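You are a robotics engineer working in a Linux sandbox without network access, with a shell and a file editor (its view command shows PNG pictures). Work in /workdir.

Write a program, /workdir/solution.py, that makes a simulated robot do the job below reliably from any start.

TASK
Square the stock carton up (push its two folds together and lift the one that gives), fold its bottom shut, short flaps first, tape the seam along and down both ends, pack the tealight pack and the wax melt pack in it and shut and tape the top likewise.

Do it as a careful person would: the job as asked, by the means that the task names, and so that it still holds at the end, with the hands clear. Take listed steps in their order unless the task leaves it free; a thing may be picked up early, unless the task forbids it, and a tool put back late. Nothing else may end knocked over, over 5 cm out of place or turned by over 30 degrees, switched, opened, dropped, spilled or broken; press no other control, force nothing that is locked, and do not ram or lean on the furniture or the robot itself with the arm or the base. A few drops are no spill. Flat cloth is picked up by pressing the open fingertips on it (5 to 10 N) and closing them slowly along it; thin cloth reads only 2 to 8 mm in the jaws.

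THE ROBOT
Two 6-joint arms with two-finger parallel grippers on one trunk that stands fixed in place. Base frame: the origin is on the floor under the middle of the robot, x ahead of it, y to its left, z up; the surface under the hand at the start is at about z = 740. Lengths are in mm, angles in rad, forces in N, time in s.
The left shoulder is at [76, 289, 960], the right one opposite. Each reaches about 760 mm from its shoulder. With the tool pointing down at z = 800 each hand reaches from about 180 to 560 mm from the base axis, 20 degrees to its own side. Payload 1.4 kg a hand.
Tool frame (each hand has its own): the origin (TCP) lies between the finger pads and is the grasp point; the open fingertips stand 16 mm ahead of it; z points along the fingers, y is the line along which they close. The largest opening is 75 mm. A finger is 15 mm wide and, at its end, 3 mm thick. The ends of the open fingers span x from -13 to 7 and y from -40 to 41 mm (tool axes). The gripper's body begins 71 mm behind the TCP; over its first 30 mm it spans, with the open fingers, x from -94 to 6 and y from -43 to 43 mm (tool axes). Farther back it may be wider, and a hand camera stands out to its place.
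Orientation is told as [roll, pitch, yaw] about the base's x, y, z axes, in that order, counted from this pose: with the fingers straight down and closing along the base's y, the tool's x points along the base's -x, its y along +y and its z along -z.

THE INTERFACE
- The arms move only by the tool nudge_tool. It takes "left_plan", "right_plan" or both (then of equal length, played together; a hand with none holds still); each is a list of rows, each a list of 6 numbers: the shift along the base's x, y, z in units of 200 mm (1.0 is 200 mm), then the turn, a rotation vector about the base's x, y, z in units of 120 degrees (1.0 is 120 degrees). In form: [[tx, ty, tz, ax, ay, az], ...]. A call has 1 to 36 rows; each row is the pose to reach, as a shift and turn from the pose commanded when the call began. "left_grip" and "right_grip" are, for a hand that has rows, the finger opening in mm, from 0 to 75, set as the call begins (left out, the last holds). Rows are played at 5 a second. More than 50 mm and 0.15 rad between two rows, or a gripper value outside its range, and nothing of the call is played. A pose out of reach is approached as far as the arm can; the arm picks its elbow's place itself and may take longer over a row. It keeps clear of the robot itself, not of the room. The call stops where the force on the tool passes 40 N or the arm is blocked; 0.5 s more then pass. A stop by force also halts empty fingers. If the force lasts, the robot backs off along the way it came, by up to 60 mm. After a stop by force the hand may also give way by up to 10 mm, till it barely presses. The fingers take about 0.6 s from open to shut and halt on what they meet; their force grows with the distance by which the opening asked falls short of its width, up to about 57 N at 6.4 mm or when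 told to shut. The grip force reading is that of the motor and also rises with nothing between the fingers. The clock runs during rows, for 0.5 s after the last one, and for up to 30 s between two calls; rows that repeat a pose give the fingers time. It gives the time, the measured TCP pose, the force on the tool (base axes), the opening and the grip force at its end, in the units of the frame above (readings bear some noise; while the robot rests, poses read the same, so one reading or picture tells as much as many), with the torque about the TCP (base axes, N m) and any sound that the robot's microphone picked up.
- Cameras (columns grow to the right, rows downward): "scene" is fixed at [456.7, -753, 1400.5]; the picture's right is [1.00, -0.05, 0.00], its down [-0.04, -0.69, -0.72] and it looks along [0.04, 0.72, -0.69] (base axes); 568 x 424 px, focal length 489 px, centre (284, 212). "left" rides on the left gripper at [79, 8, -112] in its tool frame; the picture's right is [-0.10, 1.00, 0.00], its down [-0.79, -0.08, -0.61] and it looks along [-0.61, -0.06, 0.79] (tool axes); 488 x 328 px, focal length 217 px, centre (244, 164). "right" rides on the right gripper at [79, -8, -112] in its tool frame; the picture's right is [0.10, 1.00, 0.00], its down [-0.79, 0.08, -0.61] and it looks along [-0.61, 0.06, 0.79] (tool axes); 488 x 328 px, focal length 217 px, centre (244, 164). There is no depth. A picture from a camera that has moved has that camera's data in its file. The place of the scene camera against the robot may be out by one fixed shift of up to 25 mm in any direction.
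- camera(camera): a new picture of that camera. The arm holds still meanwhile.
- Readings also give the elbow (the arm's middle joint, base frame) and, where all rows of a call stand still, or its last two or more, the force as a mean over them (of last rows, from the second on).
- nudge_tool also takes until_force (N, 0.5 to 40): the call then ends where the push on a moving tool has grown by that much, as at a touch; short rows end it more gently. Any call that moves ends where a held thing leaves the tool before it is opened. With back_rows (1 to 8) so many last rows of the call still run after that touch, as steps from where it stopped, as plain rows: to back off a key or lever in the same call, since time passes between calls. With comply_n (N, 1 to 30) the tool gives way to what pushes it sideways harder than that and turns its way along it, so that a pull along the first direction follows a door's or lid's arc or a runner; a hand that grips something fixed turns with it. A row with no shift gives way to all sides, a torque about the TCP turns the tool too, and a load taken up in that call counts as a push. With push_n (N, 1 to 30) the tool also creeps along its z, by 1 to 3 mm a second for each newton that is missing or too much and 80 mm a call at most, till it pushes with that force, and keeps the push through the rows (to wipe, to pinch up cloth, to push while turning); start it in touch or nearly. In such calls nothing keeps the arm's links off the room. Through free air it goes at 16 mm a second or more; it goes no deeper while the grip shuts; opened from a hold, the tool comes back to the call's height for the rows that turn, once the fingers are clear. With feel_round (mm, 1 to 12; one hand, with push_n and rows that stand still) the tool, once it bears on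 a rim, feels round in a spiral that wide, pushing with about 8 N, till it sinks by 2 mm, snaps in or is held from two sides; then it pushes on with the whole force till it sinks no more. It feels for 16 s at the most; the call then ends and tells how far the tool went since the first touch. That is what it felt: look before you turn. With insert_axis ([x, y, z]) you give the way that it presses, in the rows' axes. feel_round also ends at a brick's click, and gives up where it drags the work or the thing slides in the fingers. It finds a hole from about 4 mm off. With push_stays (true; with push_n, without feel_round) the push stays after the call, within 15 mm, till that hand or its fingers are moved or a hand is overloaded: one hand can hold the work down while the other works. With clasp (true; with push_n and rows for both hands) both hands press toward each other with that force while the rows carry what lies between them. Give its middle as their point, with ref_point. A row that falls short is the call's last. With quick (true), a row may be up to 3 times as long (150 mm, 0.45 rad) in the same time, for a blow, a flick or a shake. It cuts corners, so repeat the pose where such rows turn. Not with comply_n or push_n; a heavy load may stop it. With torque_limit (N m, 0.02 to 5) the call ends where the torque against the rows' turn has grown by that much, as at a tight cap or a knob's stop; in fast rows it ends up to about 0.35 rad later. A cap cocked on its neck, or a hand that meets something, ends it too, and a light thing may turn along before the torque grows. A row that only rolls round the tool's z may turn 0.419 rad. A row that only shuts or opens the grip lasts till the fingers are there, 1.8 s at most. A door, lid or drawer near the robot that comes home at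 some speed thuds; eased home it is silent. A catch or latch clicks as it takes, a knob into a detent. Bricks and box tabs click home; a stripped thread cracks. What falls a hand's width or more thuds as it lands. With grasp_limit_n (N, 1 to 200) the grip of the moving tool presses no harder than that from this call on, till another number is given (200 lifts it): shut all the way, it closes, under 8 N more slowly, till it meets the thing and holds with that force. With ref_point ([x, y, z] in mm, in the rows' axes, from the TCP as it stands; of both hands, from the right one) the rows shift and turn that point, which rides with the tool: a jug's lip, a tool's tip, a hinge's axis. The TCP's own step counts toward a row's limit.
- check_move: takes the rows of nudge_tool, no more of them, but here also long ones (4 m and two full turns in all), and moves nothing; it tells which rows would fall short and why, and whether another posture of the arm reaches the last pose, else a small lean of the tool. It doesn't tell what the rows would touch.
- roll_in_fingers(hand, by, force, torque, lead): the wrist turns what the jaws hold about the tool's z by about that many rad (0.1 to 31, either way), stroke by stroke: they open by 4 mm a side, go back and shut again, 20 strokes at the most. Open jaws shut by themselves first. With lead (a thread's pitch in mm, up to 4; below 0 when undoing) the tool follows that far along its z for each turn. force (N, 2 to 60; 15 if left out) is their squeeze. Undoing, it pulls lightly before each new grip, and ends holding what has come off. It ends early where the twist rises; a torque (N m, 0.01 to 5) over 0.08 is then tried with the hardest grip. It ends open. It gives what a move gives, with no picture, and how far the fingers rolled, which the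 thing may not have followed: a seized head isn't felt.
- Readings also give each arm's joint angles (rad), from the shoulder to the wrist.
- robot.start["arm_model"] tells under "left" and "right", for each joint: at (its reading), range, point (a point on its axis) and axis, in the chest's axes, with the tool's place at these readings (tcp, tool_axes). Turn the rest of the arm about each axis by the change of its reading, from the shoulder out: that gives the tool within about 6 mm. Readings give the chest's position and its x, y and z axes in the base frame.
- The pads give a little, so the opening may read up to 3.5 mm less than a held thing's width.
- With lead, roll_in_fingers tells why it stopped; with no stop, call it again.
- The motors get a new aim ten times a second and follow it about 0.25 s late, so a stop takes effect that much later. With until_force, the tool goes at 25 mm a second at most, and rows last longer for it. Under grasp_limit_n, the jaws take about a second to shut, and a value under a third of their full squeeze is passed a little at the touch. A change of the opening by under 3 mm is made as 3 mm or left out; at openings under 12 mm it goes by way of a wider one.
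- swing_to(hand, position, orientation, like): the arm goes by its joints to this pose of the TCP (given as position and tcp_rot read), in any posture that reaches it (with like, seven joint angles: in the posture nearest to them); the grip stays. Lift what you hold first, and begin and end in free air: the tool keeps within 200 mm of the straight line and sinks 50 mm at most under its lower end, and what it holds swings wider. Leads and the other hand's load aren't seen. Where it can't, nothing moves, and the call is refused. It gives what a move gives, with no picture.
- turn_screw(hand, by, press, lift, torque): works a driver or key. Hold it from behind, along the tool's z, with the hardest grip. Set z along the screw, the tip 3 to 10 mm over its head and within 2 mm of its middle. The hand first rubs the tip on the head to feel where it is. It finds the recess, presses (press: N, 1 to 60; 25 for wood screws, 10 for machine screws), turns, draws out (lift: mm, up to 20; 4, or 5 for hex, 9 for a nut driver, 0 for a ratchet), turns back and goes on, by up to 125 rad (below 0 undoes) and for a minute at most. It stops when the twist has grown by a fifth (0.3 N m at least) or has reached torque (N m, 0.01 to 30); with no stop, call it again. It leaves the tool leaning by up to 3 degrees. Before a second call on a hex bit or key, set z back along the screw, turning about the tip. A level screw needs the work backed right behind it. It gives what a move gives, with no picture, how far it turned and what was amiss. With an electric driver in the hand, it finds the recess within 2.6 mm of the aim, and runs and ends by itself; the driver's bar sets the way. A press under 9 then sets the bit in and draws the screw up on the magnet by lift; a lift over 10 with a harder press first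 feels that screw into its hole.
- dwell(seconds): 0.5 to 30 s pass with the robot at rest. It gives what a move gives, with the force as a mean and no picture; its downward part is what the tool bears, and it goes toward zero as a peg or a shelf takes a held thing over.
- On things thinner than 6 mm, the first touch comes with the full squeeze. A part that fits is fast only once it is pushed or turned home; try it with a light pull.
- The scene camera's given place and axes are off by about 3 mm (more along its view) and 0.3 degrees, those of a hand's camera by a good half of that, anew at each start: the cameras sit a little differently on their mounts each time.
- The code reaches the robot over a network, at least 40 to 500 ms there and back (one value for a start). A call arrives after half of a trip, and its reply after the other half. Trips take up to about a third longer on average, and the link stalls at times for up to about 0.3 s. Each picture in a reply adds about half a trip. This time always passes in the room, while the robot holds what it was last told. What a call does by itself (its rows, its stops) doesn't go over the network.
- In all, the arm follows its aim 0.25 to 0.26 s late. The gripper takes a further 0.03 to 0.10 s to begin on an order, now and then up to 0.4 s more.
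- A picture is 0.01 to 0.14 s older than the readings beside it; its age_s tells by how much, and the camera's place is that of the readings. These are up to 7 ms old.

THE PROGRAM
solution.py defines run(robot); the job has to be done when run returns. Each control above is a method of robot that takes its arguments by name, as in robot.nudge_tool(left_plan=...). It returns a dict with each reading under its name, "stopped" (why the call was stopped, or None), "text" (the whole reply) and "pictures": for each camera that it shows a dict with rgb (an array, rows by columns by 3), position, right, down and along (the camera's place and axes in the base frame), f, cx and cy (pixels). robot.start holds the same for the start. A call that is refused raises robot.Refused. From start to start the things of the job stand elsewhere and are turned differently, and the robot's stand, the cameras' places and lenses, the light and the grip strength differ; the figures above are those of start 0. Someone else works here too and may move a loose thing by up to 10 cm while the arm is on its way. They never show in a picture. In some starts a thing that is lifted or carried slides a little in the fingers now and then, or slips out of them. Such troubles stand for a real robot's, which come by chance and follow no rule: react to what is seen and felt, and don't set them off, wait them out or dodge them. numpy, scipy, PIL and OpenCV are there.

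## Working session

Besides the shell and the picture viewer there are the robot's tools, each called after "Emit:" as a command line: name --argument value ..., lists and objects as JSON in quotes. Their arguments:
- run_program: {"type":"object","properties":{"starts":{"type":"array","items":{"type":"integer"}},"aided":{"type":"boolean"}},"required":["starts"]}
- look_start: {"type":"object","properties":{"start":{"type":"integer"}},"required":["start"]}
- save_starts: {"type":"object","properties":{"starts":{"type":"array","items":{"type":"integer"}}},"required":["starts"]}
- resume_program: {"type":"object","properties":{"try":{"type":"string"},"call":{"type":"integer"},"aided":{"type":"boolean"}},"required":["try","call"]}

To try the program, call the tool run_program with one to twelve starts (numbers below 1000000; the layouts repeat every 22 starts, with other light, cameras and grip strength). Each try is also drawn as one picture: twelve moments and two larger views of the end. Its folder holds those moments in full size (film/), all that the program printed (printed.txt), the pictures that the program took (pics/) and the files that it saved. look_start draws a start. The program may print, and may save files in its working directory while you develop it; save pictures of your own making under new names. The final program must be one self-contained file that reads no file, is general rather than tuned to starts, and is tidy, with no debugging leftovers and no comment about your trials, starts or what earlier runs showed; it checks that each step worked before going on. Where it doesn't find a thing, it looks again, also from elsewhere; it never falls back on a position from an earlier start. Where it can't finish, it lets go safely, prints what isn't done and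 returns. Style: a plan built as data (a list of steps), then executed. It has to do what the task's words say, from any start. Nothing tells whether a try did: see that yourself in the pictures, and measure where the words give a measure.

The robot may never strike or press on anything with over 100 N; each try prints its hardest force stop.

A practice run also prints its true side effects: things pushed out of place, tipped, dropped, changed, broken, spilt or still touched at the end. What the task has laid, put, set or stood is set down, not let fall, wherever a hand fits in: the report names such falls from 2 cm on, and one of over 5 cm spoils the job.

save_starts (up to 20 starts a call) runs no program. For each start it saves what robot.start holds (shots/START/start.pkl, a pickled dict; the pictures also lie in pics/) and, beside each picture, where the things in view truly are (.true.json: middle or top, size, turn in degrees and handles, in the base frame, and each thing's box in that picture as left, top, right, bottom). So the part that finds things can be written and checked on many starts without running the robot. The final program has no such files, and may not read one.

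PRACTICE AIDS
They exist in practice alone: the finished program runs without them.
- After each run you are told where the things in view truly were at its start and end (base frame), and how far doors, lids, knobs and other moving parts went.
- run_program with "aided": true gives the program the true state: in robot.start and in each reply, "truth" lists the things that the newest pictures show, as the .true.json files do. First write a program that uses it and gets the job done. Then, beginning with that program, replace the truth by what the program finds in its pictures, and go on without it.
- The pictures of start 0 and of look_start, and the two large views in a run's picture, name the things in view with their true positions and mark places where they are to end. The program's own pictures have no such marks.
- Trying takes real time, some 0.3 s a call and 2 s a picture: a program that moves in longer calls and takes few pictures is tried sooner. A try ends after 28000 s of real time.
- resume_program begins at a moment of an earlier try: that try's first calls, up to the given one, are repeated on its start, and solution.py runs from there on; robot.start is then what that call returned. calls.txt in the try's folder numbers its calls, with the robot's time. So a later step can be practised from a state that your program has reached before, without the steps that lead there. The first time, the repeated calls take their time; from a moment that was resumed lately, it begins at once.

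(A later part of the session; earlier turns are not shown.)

```bash
cd /workdir && cat src/c_things.py src/d_arms.py src/e_poses.py
```

```text
# ---------------------------------------------------------------- the things

GROUND = (PALE, FLOOR)
CARD_THICK, FLAP = 3.5, 80.0
HALF_LONG, HALF_WIDE = 110.0, 80.0     # inside
SHORT_HINGE, LONG_HINGE = 47.0, 51.0   # from the carton's middle
OPEN, SHUT = (0, 0, 0, 0), (90, 90, 90, 90)
FLAT = 88.0                            # the skew of the flat carton


def carton_parts(skew, upper, lower):
    """Walls and flaps with x along the carton, y across it and z toward the upper flaps.

    Flap angles count inward from open, in the order +x, -x, +y, -y.
    """
    wide, out, t = vec(sin(skew), cos(skew), 0), vec(cos(skew), -sin(skew), 0), CARD_THICK / 2
    walls = [(s * HALF_LONG * X, s * out, HALF_WIDE * wide, SHORT_HINGE) for s in (1, -1)]
    walls += [(s * HALF_WIDE * wide, s * Y, HALF_LONG * X, LONG_HINGE) for s in (1, -1)]
    parts = []
    for (inner, outward, along, hinge), *angles in zip(walls, upper, lower):
        parts.append(block(inner + t * outward, along, t * outward, hinge * Z))
        for end, angle in zip((Z, -Z), angles):
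            a, b = cos(angle) * end - sin(angle) * outward, sin(angle) * end + cos(angle) * outward
            parts.append(block(inner + hinge * end + FLAP / 2 * a + t * b, 0.985 * along, FLAP / 2 * a, t * b))
    return parts


class Carton:
    """The carton on the table, standing or lying with its upper flaps toward the robot.

    At yaw 0 it runs from right to left; its upper flaps then come as left, right, near, far.
    """

    def __init__(self, values, standing, lower):
        self.values, self.standing, self.lower = np.array(values, float), standing, lower
        self.yaw, self.skew, self.flaps = self.values[2], self.values[3], self.values[4:]
        self.along = rot(Z, self.yaw) @ Y
        self.away = np.cross(self.along, Z)
        up = Z if standing else -self.away
        axes = np.column_stack([self.along, np.cross(up, self.along), up])
        parts = np.array(carton_parts(self.skew, self.flaps, lower)) @ axes.T
        base = parts if standing else parts[::3]
        self.centre = vec(*self.values[:2], TABLE - base[..., 2].min())
        self.parts = list(parts + self.centre)
        self.top = self.centre + (LONG_HINGE + CARD_THICK) * Z

    def model(self, values):
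        return [((CARD, ORANGE), GROUND, Carton(values, self.standing, self.lower).parts)]

    def changed(self, place=None, yaw=None, skew=None, flaps=None, standing=None, lower=None):
        """The carton as it should be after a step."""
        def pick(new, old):
            return old if new is None else new
        values = np.r_[pick(place, self.centre)[:2], pick(yaw, self.yaw), pick(skew, self.skew), pick(flaps, self.flaps)]
        return Carton(values, pick(standing, self.standing), pick(lower, self.lower))


def read_flaps(views, carton):
    """The upper flaps' angles that best fill the carton's outline; flaps that don't show keep theirs."""
    evidence = [view.evidence((CARD, ORANGE), GROUND) for view in views]
    flaps = carton.flaps.copy()

    def score(index, angle):
        parts = carton.changed(flaps=np.where(np.arange(4) == index, angle, flaps)).parts
        return sum(image[view.outline(parts) > 0].sum() for view, image in zip(views, evidence))

    for index in (2, 3, 0, 1):
        flaps[index] = max([flaps[index], *range(-15, 91, 15)],
                           key=lambda angle: score(index, angle) - 6 * abs(angle - carton.flaps[index]))
    return flaps


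def find_carton(views, expected):
    """The carton as the views show it, and how well it agrees with them."""
    spread = vec(30, 30, 15, 1 if expected.skew > 80 else 8, *[8 if expected.standing else 1] * 4)
    values, agreement = locate(views, expected.model, expected.values, spread)
    if expected.standing:
        values[4:] = read_flaps(views, Carton(values, True, expected.lower))
        values, agreement = fit(views, expected.model, values, spread, reaches=(12, 8, 4, 4))
    return Carton(values, expected.standing, expected.lower), agreement


def slot_darkness(views, carton):
    """How dark the flat carton is where the slots of its upper layer lie if it is the way round that it is given."""
    spots = np.array([[carton.centre + (30 + a) * carton.along + f * carton.away + 4 * Z for a in np.arange(-8, 9.0)]
                      for f in (-115, -100, -85, -70, 70, 85, 100, 115)])
    dips = []
    for view in views:
        pixels = view.project(spots)
        light, classes = view.sample(view.light, pixels, cv2.INTER_LINEAR), view.sample(view.classes, pixels)
        dips += [1 - row.min() / row.max() for row, kinds in zip(light, classes) if kinds[0] == kinds[-1] == CARD]
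    return np.mean(dips or [0])


def find_table_edge(views):
    """How far ahead of the robot the table's near edge lies."""
    xs = np.arange(170, 520, 4.0)
    spots = np.array([[(x, y, TABLE) for y in np.arange(-450, 450, 10.0)] for x in xs])
    classes = np.hstack([view.sample(view.classes, view.project(spots)) for view in views])
    balance = (classes == FLOOR).sum(1) - (classes == PALE).sum(1).astype(float)
    return xs[np.argmax(np.cumsum(balance))]


def tape_on(views, spots, sideways, facing):
    """Which of these spots, on a face of the carton, are redder than the card to both sides of them."""
    samples = spots[:, None] + sideways * vec(-52, -9, 9, 52)[:, None]
    taped = np.zeros(len(spots), bool)
    for view in views:
        if unit(view.centre - spots.mean(0)) @ facing > 0.15:
            red = view.sample(view.redness, view.project(samples))
            taped |= red[:, 1:3].min(1) > np.maximum(red[:, ::3].max(1), 0.1) + 0.055
    return taped


def tape_cover(views, carton):
    """The taped share of the seam and of the stretch down each end."""
    seam = carton.top + np.linspace(-100, 100, 21)[:, None] * carton.along
    shares = [tape_on(views, seam, carton.away, Z).mean()]
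    for side in (1, -1):
        end = carton.top + side * (HALF_LONG + CARD_THICK) * carton.along - np.linspace(12, 40, 8)[:, None] * Z
        shares.append(tape_on(views, end, carton.away, side * carton.along).mean())
    return shares


class Pack:
    """A pack by its colour and size, lying at values = (x, y, heading of its length)."""

    def __init__(self, name, colour, size):
        self.name, self.colour, self.size = name, colour, vec(*size)
        self.values, self.floor = [None] * 3, TABLE

    @property
    def centre(self):
        return vec(*self.values[:2], self.floor + self.size[2] / 2)

    @property
    def axis(self):
        return rot(Z, self.values[2]) @ X

    def model(self, values):
        body = block(vec(*values[:2], self.floor + self.size[2] / 2), *(rot(Z, values[2]) * self.size / 2).T)
        return [((self.colour,), (PALE, FLOOR, CARD), [body])]

    def find(self, views):
        values, agreement = locate(views, self.model, self.values, vec(30, 30, 30), pitch=15)
        if agreement > 0.55:
            self.values = values
        return agreement > 0.55

    def distance(self, point):
        """How far a point lies from the pack, seen from above."""
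        offset = point - self.centre
        beyond = abs(vec(offset @ self.axis, offset @ np.cross(Z, self.axis))) - self.size[:2] / 2
        return norm(np.maximum(beyond, 0))


# The tape gun lies on its side: x runs from the handle to the roller, z across the tape.
GUN_MIDDLE, GUN_WEIGHT, HANDLE_WIDTH = TABLE + 29, 3.9, 20.0
ROLLER, ROLLER_RADIUS = vec(141.5, -50.5, 0), 12.0
GUN_GRIP, GUN_MASS = vec(-55, -17, -7), vec(15, -17, -7)
RING = np.array([(cos(a), sin(a), 0) for a in range(0, 360, 18)])
ROLL = np.vstack([vec(37, 9.5, z) + 53 * RING for z in (-26, 24.5)])
CORE = vec(37, 9.5, 24) + 37 * RING
HANDLE = block(vec(-87, -17.5, 0), 65 * X, 9.5 * Y, 15 * Z)


def gun_lying(values):
    return vec(*values[:2], GUN_MIDDLE), rot(Z, values[2])


def gun_model(values):
    p, R = gun_lying(values)
    return [((BLUE,), GROUND, [HANDLE @ R.T + p]), ((BLUE,), (ORANGE, CARD), [CORE @ R.T + p]),
            ((ORANGE, CARD), GROUND, [ROLL @ R.T + p])]


# ---------------------------------------------------------------- moving

FRICTION = vec(4.7, 1.0, 7.9, 6.4, 8.1, 6.8)   # mrad by which each joint trails its aim,
LOAD_FRICTION = vec(0, 30, 12.6, 46, 7, 0)     # and more for each m of lever
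SAG = vec(0, -1.3, 12.4, -13.5, 0, 0)
MOST_ROWS, LONGEST_ROW, WIDEST_ROW = 36, 48.0, 0.14


class Trouble(Exception):
    """Something is not as the step needs it."""


def require(condition, complaint):
    if not condition:
        raise Trouble(complaint)


def each(make, *args, **options):
    return {hand: make(hand, *args, **options) for hand in HANDS}


def gap_between(a, b, step, turn):
    """How many rows of this length (mm) and turn (rad) lie between two poses."""
    return max(norm(a[0] - b[0]) / step, norm(rotvec(a[1] @ b[1].T)) / turn)


def filled(keys, step, turn):
    """Rows through these keys, each a pose for every hand that moves; the first key is left out."""
    rows = []
    for a, b in zip(keys, keys[1:]):
        n = max(1, int(np.ceil(max(gap_between(a[hand], b[hand], step, turn) for hand in a))))
        rows += [{hand: between(a[hand], b[hand], k / n) for hand in a} for k in range(1, n + 1)]
    return rows


class Arms:
    """Moves the hands to true poses, making up for the joints' offsets and friction."""

    def __init__(self, robot):
        self.robot, self.reply, self.heard = robot, robot.start, ""
        self.calibration = {hand: np.zeros(9) for hand in HANDS}
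        self.slack = {hand: np.zeros(6) for hand in HANDS}
        self.sent, self.aim = each(self.reading), each(self.reading)
        self.adrift = set(HANDS)

    def reading(self, hand):
        turn = Rotation.from_euler("xyz", self.reply[f"{hand}_tcp_rot"])
        return vec(*self.reply[f"{hand}_position"]), turn.as_matrix() @ DOWN

    def pose(self, hand):
        return forward(hand, inverse(hand, self.reading(hand))[0] + np.radians(self.calibration[hand][:6]))

    def tip(self, hand):
        p, R = self.pose(hand)
        return p + 16 * R[:, 2]

    def opening(self, hand):
        return self.reply[f"{hand}_grip_width"]

    def squeeze(self, hand):
        return self.reply[f"{hand}_grip_force"]

    def order(self, hand, pose):
        """What to ask of the arm so that it comes from its last aim to this one."""
        q = inverse(hand, pose)[0]
        self.slack[hand] = np.clip(self.slack[hand] + (q - inverse(hand, self.aim[hand])[0]) / 0.012, -1, 1)
        self.aim[hand] = pose
        levers = weight_levers(hand, q)
        q += (self.slack[hand] * (FRICTION + LOAD_FRICTION * abs(levers)) + SAG * levers) / 1000
        q = np.clip(q - np.radians(self.calibration[hand][:6]), LIMITS[:, 0] + 0.01, LIMITS[:, 1] - 0.01)
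        q[2] = max(q[2], ELBOW_BEND + 0.1)
        return forward(hand, q)

    def go(self, paths, step=30, turn=0.10, grip=None, hold=0, brushing=False, **options):
        """Moves hands straight through a pose or a list of poses each, in step with each other.

        With brushing, the fingers may slip off what they touch.
        """
        paths = {hand: path if isinstance(path, list) else [path] for hand, path in paths.items()}
        keys = [{hand: path[min(k, len(path) - 1)] for hand, path in paths.items()}
                for k in range(max(map(len, paths.values())))]
        rows = filled([{hand: self.aim[hand] for hand in paths}] + keys, step, turn) + keys[-1:] * hold
        orders = [{hand: self.order(hand, pose) for hand, pose in row.items()} for row in rows]
        orders = filled([{hand: self.sent[hand] for hand in paths}] + orders, LONGEST_ROW, WIDEST_ROW)
        if grip is not None:
            options.update({f"{hand}_grip": float(grip[hand] if isinstance(grip, dict) else grip) for hand in paths})
        for first in range(0, len(orders), MOST_ROWS):
            stop = self.play(orders[first:first + MOST_ROWS], options)
            if stop and brushing and "left the tool" in stop:
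                return self.go(keys[-1], step, turn, hold=hold, brushing=True, **options)
            require(not stop, stop)

    def play(self, orders, options):
        """One call of the robot; gives why it stopped, if it did."""
        plans = {f"{hand}_plan": [[*map(float, (row[hand][0] - p) / 200),
                                   *map(float, np.degrees(rotvec(row[hand][1] @ R.T)) / 120)] for row in orders]
                 for hand, (p, R) in self.sent.items() if hand in orders[0]}
        self.reply = self.robot.nudge_tool(**plans, **options)
        self.heard += " ".join(line for line in self.reply["text"].splitlines() if line.startswith("heard"))
        self.sent.update(orders[-1])
        stop = self.reply["stopped"] or ("a pose was out of reach" if "out of reach" in self.reply["text"] else None)
        if stop:
            for hand in orders[0]:
                self.sent[hand], self.aim[hand] = self.reading(hand), self.pose(hand)
                self.adrift.add(hand)
        return stop

    def travel(self, paths, **options):
        """Like go, but on the curves that the joints make from pose to pose."""
        def curve(hand, path):
            qs = [inverse(hand, pose)[0] for pose in [self.aim[hand]] + (path if isinstance(path, list) else [path])]
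            return [forward(hand, a + (b - a) * k / pieces) for a, b in zip(qs, qs[1:]) for k in range(1, pieces + 1)]

        pieces = 5
        self.go({hand: curve(hand, path) for hand, path in paths.items()}, **{"step": 40, "turn": 0.12, **options})

    def grip(self, hands, opening, force=200, hold=3):
        self.go({hand: self.aim[hand] for hand in hands}, grip=opening, hold=hold, grasp_limit_n=force, brushing=True)

    def settle(self, hand, pose):
        """Takes out what is left between a hand in free air and a pose."""
        for _ in range(2):
            p, R = self.pose(hand)
            if norm(pose[0] - p) > 2.5:
                self.go({hand: (self.aim[hand][0] + pose[0] - p, pose[1] @ R.T @ self.aim[hand][1])}, hold=1)

    def regain(self):
        """After a stop, the pose from which rows count is only roughly known; in free air this fixes it anew."""
        for hand in sorted(self.adrift):
            p, R = self.sent[hand]
            self.reply = self.robot.swing_to(hand=hand, position=p.tolist(), like=self.reply[f"{hand}_joint angles"],
                                             orientation=Rotation.from_matrix(R @ DOWN).as_euler("xyz").tolist())
        self.adrift.clear()

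    def look(self, *hands):
        return [View(hand, self.robot.camera(camera=hand)["pictures"][hand], self.reading(hand), self.opening(hand),
                     self.calibration[hand]) for hand in hands]


# ---------------------------------------------------------------- where the hands go

END_WALL = HALF_LONG + CARD_THICK
SIDE_WALL = HALF_WIDE + CARD_THICK
TOP_WALL = LONG_HINGE + CARD_THICK
FLAP_REACH = LONG_HINGE + FLAP


def raised(pose, height):
    return moved(pose, height * Z)


def resting(hand):
    return vec(330, 300 * SIDE[hand], 1010), leaning(hand, Y, 0, 20)


def lookout(hand, target, offset):
    """A pose from which to watch a target; the offset is that of the left hand."""
    return watching(hand, target, vec(*offset[:3]) * vec(1, SIDE[hand], 1), SIDE[hand] * offset[3])


def pressing(hand, point, force=0.0):
    """Shut fingertips on something that lies flat."""
    out = unit(level(point - BASE[hand]))
    pose = within_reach(hand, tip_at(point, tool(out * sin(22) - Z * cos(22), -out)), 0.15)
    return pushing(hand, pose, -force * Z)


def on_flap(carton, outward, angle, radius, gap):
    """A point off the outer face of the standing carton's upper flap on that side, and the face's normal."""
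    is_long = abs(outward @ carton.away) > 0.5
    hinge = HALF_WIDE * outward + LONG_HINGE * Z if is_long else HALF_LONG * outward + SHORT_HINGE * Z
    normal, run = cos(angle) * outward + sin(angle) * Z, cos(angle) * Z - sin(angle) * outward
    return carton.centre + hinge + radius * run + (CARD_THICK + gap) * normal, normal


def at_short_flap(hand, carton, angle, force=0.0, gap=0.0, opening=75, radius=None, inward=None):
    """The open hand's inner finger on the short flap of its side; the other finger stays outside the wall."""
    angles = (20, 45, 70, 90, 120, 160)
    radius = radius or np.interp(angle, angles, (66, 63, 58, 55, 55, 48))
    inward = inward or np.interp(angle, angles, (35, 28, 22, 20, 18, 10))
    point, normal = on_flap(carton, SIDE[hand] * carton.along, angle, radius, gap)
    pose = tip_at(point - 10 * carton.away, leaning(hand, carton.along, inward, 22), -SIDE[hand] * opening / 2)
    return pushing(hand, pose, -force * normal)


def far_hand(carton):
    """The far long flap falls to the hand on whose side the carton stands."""
    return LEFT if carton.centre[1] > 20 else RIGHT


def at_long_flap(hand, carton, angle, force=0.0, gap=0.0, radius=None, outward=15):
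    """Shut fingertips on the hand's long flap."""
    side = 1 if hand == far_hand(carton) else -1
    point, normal = on_flap(carton, side * carton.away, angle, radius or np.interp(angle, (45, 90), (64, 52)), gap)
    R = leaning(hand, carton.along, 40, outward if side > 0 else 30)
    return pushing(hand, tip_at(point + SIDE[far_hand(carton)] * 15 * carton.along, R), -force * normal)


def at_far_corner(carton, angle, back=0.0):
    """The right hand, from beyond the carton's end, on both faces of the far long flap."""
    hinge = carton.centre + HALF_WIDE * carton.away + LONG_HINGE * Z
    z = carton.along * sin(68) - Z * cos(68)
    p = hinge + CARD_THICK / 2 * carton.away - 88 * carton.along + 58 * Z - back * z
    return swung((p, tool(z, -Z)), hinge, rot(carton.along, -angle))


def clasping(hand, middle, yaw, force=0.0, gap=0.0, outward=22.0, lift=0.0):
    """Shut fingertips on the carton's end walls, to both sides of a point."""
    along = rot(Z, yaw) @ Y
    R = leaning(hand, along, 32, outward + (0.65 if hand == RIGHT else -0.5) * yaw) @ rot(Z, 0.4 * yaw * (hand == LEFT))
    pose = tip_at(middle + SIDE[hand] * (END_WALL + 2 + gap) * along, R)
    return pushing(hand, pose, lift * Z - SIDE[hand] * force * along)


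def over_seam(carton, along, height, force=0.0, push=0.0):
    """The open left hand astride the seam, a finger on each long flap."""
    pose = tip_at(carton.top + along * carton.along + height * Z, tool(-Z - carton.along, carton.along))
    return pushing(LEFT, pose, push * carton.along - force * Z)


def beside_seam(carton, along, height, force=0.0, push=0.0, aside=55):
    """The shut left hand on the far long flap, clear of the gun's way."""
    toward = -carton.along * cos(54) - carton.away * sin(54)
    R = tool(toward * sin(62) - Z * cos(62), -Z) @ rot(Z, -85)
    pose = tip_at(carton.top + along * carton.along + aside * carton.away + height * Z, R)
    return pushing(LEFT, pose, push * carton.along - force * (Z + 0.1 * carton.away))


def holding_pack(point, axis, lean):
    """The hand across a pack, its camera toward axis and its fingers leaning away from that."""
    return point, tool(-Z * cos(lean) - axis * sin(lean), axis)


def pack_grasp(pack, height, shift=0.0):
    """The most upright grasp of a pack that the left arm reaches, as (point, axis, lean), or None."""
    for lean, ahead in [(0, 0), (10, 0), (20, 0), (30, 0), (30, 12), (38, 12), (44, 18)]:
        for axis in sorted((pack.axis, -pack.axis), key=lambda axis: axis @ (pack.centre - BASE[LEFT])):
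            point = level(pack.centre + (ahead + shift) * axis) + height * Z
            pose = holding_pack(point, axis, lean)
            if room(LEFT, pose, raised(pose, 60)) > 0.1:
                return point, axis, lean
    return None


def holding_gun(gun, lean=0):
    """The hand on the gun's handle: leaning, to shift it, or upright with the camera over the roll, to tape."""
    p, R = gun
    return p + R @ GUN_GRIP, tool(sin(lean) * R[:, 0] - cos(lean) * R[:, 2], R[:, 0] * (-1 if lean else 1))


def bearing_gun(gun, lean=0, force=np.zeros(3)):
    """The aim that holds the gun there and presses its roller on with a force."""
    p, R = gun
    return pushing(RIGHT, holding_gun(gun, lean), force, p + R @ ROLLER, GUN_WEIGHT, p + R @ GUN_MASS)


def gun_standing(roller, along, lean):
    """The gun on its roller, its handle up and leaning the way that it travels."""
    x, y = -cos(lean) * Z - sin(lean) * along, sin(lean) * Z - cos(lean) * along
    R = np.column_stack([x, y, np.cross(x, y)])
    return roller - R @ ROLLER, R


def gun_in_hand(pose):
    grip = holding_gun((np.zeros(3), np.eye(3)))
    R = pose[1] @ grip[1].T
    return pose[0] - R @ grip[0], R
```

```bash
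cd /workdir && cat src/f_job.py src/h_tape.py src/i_plan.py
```

```text
# ---------------------------------------------------------------- the job

# Camera offsets from what is watched (x, y, z, roll), given for the left hand.
LOOKOUTS = [(-170, 230, 290, 0), (-230, 170, 240, 20), (-60, 280, 300, -10)]
SURVEY = [{LEFT: ((520, 130), (-220, 150, 340, 0)), RIGHT: ((480, -330), (-200, 170, 340, 0))},
          {LEFT: ((480, -120), (-70, 330, 290, -20)), RIGHT: ((500, -520), (-190, -40, 330, 30))},
          {LEFT: ((540, 60), (-260, 130, 260, 50)), RIGHT: ((480, -180), (-70, 330, 290, -20))},
          {LEFT: ((480, -60), (-190, 230, 330, -30)), RIGHT: ((480, -250), (-230, 200, 250, 50))}]
FLAT_PLACE = vec(520, -120, TABLE)
PACK_GRIP, CLASP, HOLD_DOWN = 16.0, 9.0, 22.0
TOP_PRESS, WALL_PRESS = 10.0, 6.0


class Job:
    """What is known of the things on the table, and how they are found and carried."""

    def __init__(self, robot):
        self.arms = Arms(robot)
        self.packs = {"tealight": Pack("tealight pack", YELLOW, (125, 46, 40)),
                      "wax melt": Pack("wax melt pack", TEAL, (95, 54, 36))}
        self.carton = self.gun = self.gun_home = self.edge = self.set_down = None

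    def watch(self, target, offset, hands=HANDS, **options):
        self.arms.travel({hand: lookout(hand, target, offset) for hand in hands}, **options)
        self.arms.regain()
        return self.arms.look(*hands)

    def survey(self):
        """Finds everything on the table, and from the same pictures how the arms and cameras are off."""
        self.arms.travel({hand: within_reach(hand, raised(self.arms.aim[hand], 30)) for hand in HANDS})
        self.arms.regain()
        self.arms.calibration, views = {hand: np.zeros(9) for hand in HANDS}, []
        for spots in SURVEY:
            self.arms.travel({hand: lookout(hand, vec(*spot, TABLE), offset) for hand, (spot, offset) in spots.items()},
                             grip=75, hold=1)
            views += self.arms.look(*HANDS)

        def recalibrate(corrections):
            for hand, correction in zip(HANDS, corrections.reshape(2, 9)):
                self.arms.calibration[hand] = correction
            for view in views:
                view.place(self.arms.calibration[view.hand])

        flat, firm = Carton([0, 0, 0, FLAT, *OPEN], False, OPEN), [1] * 5
        values, agreement = locate(views, flat.model, [None, *flat.values[1:]], vec(30, 30, 15, *firm), calibrate=True)
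        require(agreement > GOOD_FIT, "the flat carton is not to be seen")
        recalibrate(values[8:])
        flat = Carton(values[:8], False, OPEN)
        flat = max(flat, flat.changed(yaw=wrap(flat.yaw + 180)), key=lambda carton: slot_darkness(views, carton))
        tealight, wax = self.packs.values()
        require(tealight.find(views) and wax.find(views), "a pack is not to be seen")
        self.gun = None
        require(self.find_gun(views), "the tape gun is not to be seen")

        def everything(v):
            return flat.model(v[:8]) + tealight.model(v[8:11]) + wax.model(v[11:14]) + gun_model(v[14:17])

        recalibrate(np.zeros(18))
        guess, spread = np.r_[flat.values, tealight.values, wax.values, self.gun], vec(9, 9, 3, *firm, *[9, 9, 3] * 3)
        values = fit(views, everything, guess, spread, calibrate=True)[0]
        recalibrate(values[17:])
        self.carton, self.edge = Carton(values[:8], False, OPEN), find_table_edge(views)
        tealight.values, wax.values, self.gun = values[8:17].reshape(3, 3)
        self.gun_home = None

    def see_carton(self, *expected):
        """Looks from both sides, and from elsewhere if need be, for the carton in one of these states."""
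        expected, views = expected or (self.carton,), []
        for offset in LOOKOUTS:
            views += self.watch(expected[0].centre, offset)
            for state in expected:
                carton, agreement = find_carton(views, state)
                if agreement > GOOD_FIT:
                    self.carton = carton
                    return views
        raise Trouble("the carton is not to be seen as it should be")

    def confirm_carton(self, *hands):
        """A last look, just before the hands touch it, that the carton is still where it was."""
        carton, agreement = find_carton(self.arms.look(*hands or HANDS), self.carton)
        shift = norm(level(carton.centre - self.carton.centre)) + 2 * abs(wrap(carton.yaw - self.carton.yaw, 180))
        require(shift < 25 or agreement < GOOD_FIT, "the carton has been moved")

    # ------------------------------------------------------------ the packs

    def see_pack(self, pack):
        views = []
        for offset in [(-170, 60, 300, 0)] + LOOKOUTS:
            views += self.watch(pack.centre, offset, [LEFT])
            if pack.find(views):
                return
        raise Trouble(f"the {pack.name} is not to be seen")

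    def pull_nearer(self, pack):
        """Draws a pack that is out of reach toward the arm by one end, with a fingertip on its top."""
        out = unit(level(pack.centre - BASE[LEFT]))
        end = -np.copysign(pack.size[0] / 2 - 20, pack.axis @ out) * pack.axis
        point = pack.centre + end - 6 * out + pack.size[2] / 2 * Z
        self.arms.travel({LEFT: pressing(LEFT, point + 45 * Z)}, grip=0)
        self.arms.go({LEFT: [pressing(LEFT, point + 8 * Z)] + [pressing(LEFT, point - d * out, 9) for d in (0, 0, 50, 100)]
                      + [pressing(LEFT, point - 100 * out + height * Z) for height in (0, 60)]}, step=12)
        pack.values = pack.values - 80 * out
        self.see_pack(pack)

    def take_pack(self, pack, height, shift=0.0):
        """Grasps a pack with the TCP at this height and lifts it; gives the grasp as (point, axis, lean)."""
        arms = self.arms
        for _ in range(6):
            grasp = pack_grasp(pack, height, shift)
            if grasp is None:
                self.pull_nearer(pack)
                continue
            pose, before = holding_pack(*grasp), pack.centre
            arms.travel({LEFT: [within_reach(LEFT, raised(pose, 150)), raised(pose, 70)]}, grip=75, hold=1)
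            if not pack.find(arms.look(LEFT)):
                self.see_pack(pack)
            elif norm(pack.centre - before) < 15 and pack_grasp(pack, height, shift):
                break
        else:
            raise Trouble(f"the {pack.name} can't be reached")
        point, axis, lean = pack_grasp(pack, height, shift)
        pose = holding_pack(point, axis, lean)
        arms.go({LEFT: [raised(pose, 45), pose]}, step=20, hold=1)
        arms.settle(LEFT, pose)
        arms.grip([LEFT], 0, PACK_GRIP, hold=5)
        self.set_down = lambda: self.lower_pack(pack, point, axis, lean)
        require(abs(arms.opening(LEFT) - pack.size[1]) < 7, f"the {pack.name} is not in the fingers")
        arms.go({LEFT: pushing(LEFT, raised(pose, 45), 2 * Z)}, step=15)
        return point, axis, lean

    def lower_pack(self, pack, point, axis, lean):
        pose = holding_pack(point, axis, lean)
        self.arms.travel({LEFT: pushing(LEFT, raised(pose, 45), 2 * Z)})
        self.arms.go({LEFT: raised(pose, -1)}, step=12, hold=1)
        self.arms.grip([LEFT], 75)
        self.set_down = None
        self.arms.go({LEFT: raised(pose, 70)})

    def set_packs_aside(self):
        """Lays the packs side by side at the left, clear of the carton's way and within easy reach."""
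        slots = [vec(max(self.edge + 85, 400), y, TABLE) for y in (420, 330)]
        packs = sorted(self.packs.values(), key=lambda pack: norm(level(pack.centre - BASE[LEFT])))
        for pack, other in zip(packs, packs[::-1]):
            if min(norm(level(pack.centre - slot)) for slot in slots) < 25 and abs(pack.axis @ X) > 0.95:
                continue
            slot = max(slots, key=lambda slot: min(55, *(other.distance(slot + a * X) for a in (-60, 0, 60))))
            point, axis, lean = self.take_pack(pack, TABLE + 27)
            self.lower_pack(pack, slot - (point - pack.centre) @ axis * X + 27 * Z, -X, lean)
            pack.values = vec(*slot[:2], 0)
            if not pack.find(self.arms.look(LEFT)):
                self.see_pack(pack)
            require(norm(level(pack.centre - slot)) < 25, f"the {pack.name} is not where it was laid")

    # ------------------------------------------------------------ the tape gun

    def find_gun(self, views):
        values, agreement = locate(views, gun_model, [None] * 3 if self.gun is None else self.gun, vec(30, 30, 15), 360, 15)
        if agreement > 0.55:
            self.gun = values
        return agreement > 0.55

    def see_gun(self):
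        views = []
        for offset in [(-170, -30, 300, 0)] + LOOKOUTS:
            views += self.watch(gun_lying(self.gun)[0], offset, [RIGHT])
            if self.find_gun(views):
                return
        raise Trouble("the tape gun is not to be seen")

    def take_gun(self, lean):
        arms = self.arms
        for _ in range(4):
            before = self.gun
            arms.travel({RIGHT: within_reach(RIGHT, raised(holding_gun(gun_lying(before), lean), 100))}, grip=60, hold=1)
            if not self.find_gun(arms.look(RIGHT)):
                self.see_gun()
            elif norm(self.gun[:2] - before[:2]) < 15:
                break
        else:
            raise Trouble("the tape gun doesn't stay put")
        place, gun = self.gun, gun_lying(self.gun)
        pose = holding_gun(gun, lean)
        require(room(RIGHT, pose) > 0, "the tape gun can't be taken where it lies")
        arms.go({RIGHT: [raised(pose, 50), pose]}, step=20, hold=1)
        arms.settle(RIGHT, pose)
        arms.grip([RIGHT], 0)
        self.set_down = lambda: self.lay_gun(place, lean)
        require(abs(arms.opening(RIGHT) - HANDLE_WIDTH) < 5, "the tape gun is not in the fingers")
        arms.go({RIGHT: bearing_gun(raised(gun, 35 if lean else 90), lean)}, step=15)

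    def lay_gun(self, place, lean):
        gun = gun_lying(place)
        self.arms.travel({RIGHT: bearing_gun(raised(gun, 35 if lean else 110), lean)}, step=30)
        self.arms.go({RIGHT: [bearing_gun(raised(gun, 12), lean), raised(holding_gun(gun, lean), -2)]}, step=12, hold=1)
        self.arms.grip([RIGHT], 60)
        self.gun, self.set_down = np.array(place), None
        self.arms.go({RIGHT: within_reach(RIGHT, raised(holding_gun(gun, lean), 100))})
        if not self.find_gun(self.arms.look(RIGHT)):
            self.see_gun()

    def shift_gun(self, place):
        def off():
            return norm(self.gun[:2] - place[:2]) + 2 * abs(wrap(self.gun[2] - place[2]))

        if off() > 25:
            ends = gun_lying(self.gun), gun_lying(place)
            lean = next((a for a in (20, 30) if room(RIGHT, *(raised(holding_gun(g, a), 40) for g in ends)) > 0.15), 40)
            self.take_gun(lean)
            if self.gun_home is None:
                self.gun_home = self.gun
            self.lay_gun(place, lean)
            require(off() < 35, "the tape gun is not where it was laid")

    def ready_gun(self):
        """Turns the gun so that the hand can take it the way round that taping needs."""
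        self.shift_gun(vec(max(420, self.edge + 80), -500, 50))

    def return_gun(self):
        if self.gun_home is not None:
            self.shift_gun(self.gun_home)

    # ------------------------------------------------------------ taping

    def hold_down(self):
        arms, carton = self.arms, self.carton
        arms.travel({LEFT: over_seam(carton, 70, 100)}, grip=75)
        self.confirm_carton(LEFT)
        arms.go({LEFT: [over_seam(carton, 70, 45), over_seam(carton, 70, 20, 8)]}, step=15)
        arms.go({LEFT: over_seam(carton, 70, 0, HOLD_DOWN)}, step=8, hold=2, grip=45, brushing=True)
        require(arms.tip(LEFT)[2] < carton.top[2] + 14, "the flaps don't go down")

    def draw_tape(self):
        """Rolls one strip up the right end, along the seam and down the left end, and cuts it there.

        The left hand keeps the flaps down and the carton in its place.
        """
        arms, carton = self.arms, self.carton
        axes = np.column_stack([carton.along, carton.away, Z])
        origin, trim = carton.top.copy(), np.zeros(3)
        wall, deck, leg = END_WALL + ROLLER_RADIUS, ROLLER_RADIUS, -54
        in_air, on_top, on_wall = vec(1, 1, 1), vec(1, 0, 0), vec(0, 0, 1)

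        def aim(along, height, lean, push=0.0, press=0.0):
            gun = gun_standing(origin + axes @ (vec(along, 0, height) + trim), carton.along, lean)
            return bearing_gun(gun, 0, axes @ vec(push, 0, -press))

        def roll(free, *stops, step=10, left=None):
            """Takes the roller through the stops and trims what it then lacks in the free directions."""
            arms.go({RIGHT: [aim(*stop) for stop in stops], **({LEFT: left} if left else {})}, step=step, turn=0.08)
            p, R = gun_in_hand(arms.pose(RIGHT))
            at = axes.T @ (p + R @ ROLLER - origin)
            trim[:] += 0.6 * np.clip(vec(stops[-1][0], 0, stops[-1][1]) - at, -10, 10) * free
            return at

        def along_top(*places):
            return [roll(on_top, (along, deck, np.interp(along, (-100, -25, 100), (0, 10, 52)), 0, TOP_PRESS))
                    for along in places][-1]

        roll(in_air, (-150, 0, -8), step=25)
        roll(in_air, (-142, leg, -8), step=15)
        at = roll(on_wall, (-wall, leg, -8), (-wall, leg, -8, WALL_PRESS),
                  left=[arms.aim[LEFT], over_seam(carton, 70, 0, HOLD_DOWN, -4)])
        require(abs(at[0] + wall) < 22, "the roller doesn't meet the carton's end")
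        origin += (at[0] + wall - 4) * carton.along
        for height in (-32, -10):
            roll(on_wall, (-wall, height, -8, WALL_PRESS))
        roll(0, (-wall, -8, -8, 1), (-wall, 10, -8), (-116, 21, -5), (-103, 19, -2), left=over_seam(carton, 70, 0, HOLD_DOWN))
        at = along_top(-100)
        require(abs(at[2] - deck) < 16, "the roller doesn't get on top")
        origin[2] += at[2] - deck + 2
        along_top(-75, -50, -25)

        arms.go({LEFT: [over_seam(carton, 70, 0, 3), over_seam(carton, 85, 28)]}, step=15, brushing=True)
        arms.go({LEFT: [beside_seam(carton, 60, 50, aside=80), beside_seam(carton, 25, 25)]}, grip=0)
        arms.go({LEFT: beside_seam(carton, 25, 0, 3)}, step=10, hold=1)
        arms.go({LEFT: beside_seam(carton, 25, 0, HOLD_DOWN)}, step=10)
        origin += 6 * carton.along
        along_top(0, 28, 55, 80)
        for _ in range(3):
            along_top(100)
            roll(0, (104, deck, 53, 0, 2), (118, 11, 54), (130, 0, 55), (131, -20, 55))
            at = roll(on_wall, (wall - 3, -20, 55), (wall, -22, 55, -WALL_PRESS),
                      left=[arms.aim[LEFT], beside_seam(carton, 25, 0, HOLD_DOWN, 3)])
            if at[2] < -4:
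                break
            origin += 10 * carton.along - 4 * Z
            trim[2] = 0
        else:
            raise Trouble("the roller doesn't get round the corner")
        for height in (-38, leg):
            roll(on_wall, (wall, height, 55, -WALL_PRESS))
        arms.heard = ""
        for lean in (46, 39, 32, 25):
            roll(on_wall, (wall, leg, lean, -4.5))
            if "snap" in arms.heard:
                break
        roll(0, (wall + 8, leg, lean), (155, leg, lean), (175, -20, lean), (175, 45, lean),
             left=beside_seam(carton, 25, 0, HOLD_DOWN), step=15)
        arms.go({LEFT: [beside_seam(carton, 25, 0, 2), beside_seam(carton, 25, 40), beside_seam(carton, 60, 90, aside=130)]},
                step=15)

    def seal(self, x, y, yaw):
        """Tapes the carton, turned so that both arms reach along its seam, and looks the strip over."""
        self.ready_gun()
        self.turn_to(x, y, yaw)
        self.hold_down()
        self.take_gun(0)
        arms, carton, lay_gun = self.arms, self.carton, self.set_down
        start = bearing_gun(gun_standing(carton.top - 170 * carton.along + 70 * Z, carton.along, -5))

        def carry_back():
            p, R = gun_in_hand(arms.pose(RIGHT))
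            roller = p + R @ ROLLER - carton.top
            p = p + np.copysign(40, roller @ carton.along) * carton.along * (roller[2] < 0)
            arms.go({RIGHT: [bearing_gun((p + up * Z, R)) for up in (0, max(0, 70 - roller[2]))]}, step=15)
            arms.travel({RIGHT: start}, step=25, turn=0.1)
            self.set_down = lay_gun
            lay_gun()

        arms.travel({RIGHT: start}, step=25, turn=0.1)
        self.set_down = carry_back
        self.draw_tape()
        carry_back()
        self.see_carton(carton.changed(flaps=SHUT))
        self.turn_to(x, y, 0)
        cover = tape_cover(self.see_carton(), self.carton)
        require(min(cover) > 0.7 and min(self.carton.flaps) > 75, "the tape doesn't hold the seam and both ends")

    # ------------------------------------------------------------ leaving off

    def back_off(self):
        """Sets down what is held, lets go of the carton and draws the hands back."""
        arms = self.arms
        holding = [hand for hand in HANDS if self.set_down and arms.opening(hand) > 12 and arms.squeeze(hand) > 8]
        if holding:
            self.set_down()
        self.set_down = None
        for hand in set(HANDS) - set(holding):
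            p, R = arms.pose(hand)
            arms.go({hand: (p, R)}, grip=min(75, arms.opening(hand) + 15), hold=2, brushing=True, grasp_limit_n=200)
            arms.go({hand: [within_reach(hand, (p - 50 * R[:, 2] + up * Z, R)) for up in (10, 70)]}, step=20, brushing=True)

    def clear_hands(self):
        self.arms.travel(each(resting))


PLAN = [
    ("find the things", Job.survey),
    ("set the packs aside", Job.set_packs_aside),
    ("slide the flat carton into place", Job.slide_flat),
    ("lay the tape gun ready", Job.ready_gun),
    ("square the carton up", Job.square_up),
    ("stand it bottom up", Job.stand_up, 460, -60),
    ("fold the bottom's short flaps", Job.fold_bottom_short_flaps),
    ("fold the bottom's long flaps", Job.fold_long_flaps),
    ("tape the bottom", Job.seal, 475, -75, 56),
    ("lay the carton on its side", Job.lay_down),
    ("stand it on its bottom", Job.stand_up, 450, 85),
    ("spread the top's short flaps", Job.spread_short_flaps),
    ("pack the tealight pack", Job.put_in, "tealight", 31),
    ("pack the wax melt pack", Job.put_in, "wax melt", -29),
    ("fold the top's short flaps", Job.fold_top_short_flaps),
    ("fold the top's long flaps", Job.fold_long_flaps),
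    ("tape the top", Job.seal, 488, -5, 56),
    ("put the tape gun back", Job.return_gun),
]
ATTEMPTS = 3


def attempt(step, job, *arguments):
    """Runs a step; gives what went wrong, or None."""
    try:
        step(job, *arguments)
    except (Trouble, job.arms.robot.Refused) as trouble:
        return str(trouble)
    return None


def carry_out(job, name, step, *arguments):
    """Tries a step till it has worked, and after each failure sees how things stand; tells whether it did."""
    for _ in range(ATTEMPTS):
        trouble = attempt(step, job, *arguments)
        if trouble is None:
            return True
        print(f"Could not {name}: {trouble}")
        if all(attempt(Job.back_off, job) for _ in range(ATTEMPTS)):
            return False
        if job.carton is not None:
            attempt(Job.see_carton, job)
    attempt(Job.return_gun, job)
    return False


def run(robot):
    job = Job(robot)
    for index, entry in enumerate(PLAN):
        if not carry_out(job, *entry):
            print("Not done:", "; ".join(name for name, *_ in PLAN[index:]))
            break
    if job.set_down is None:
        attempt(Job.clear_hands, job)
```

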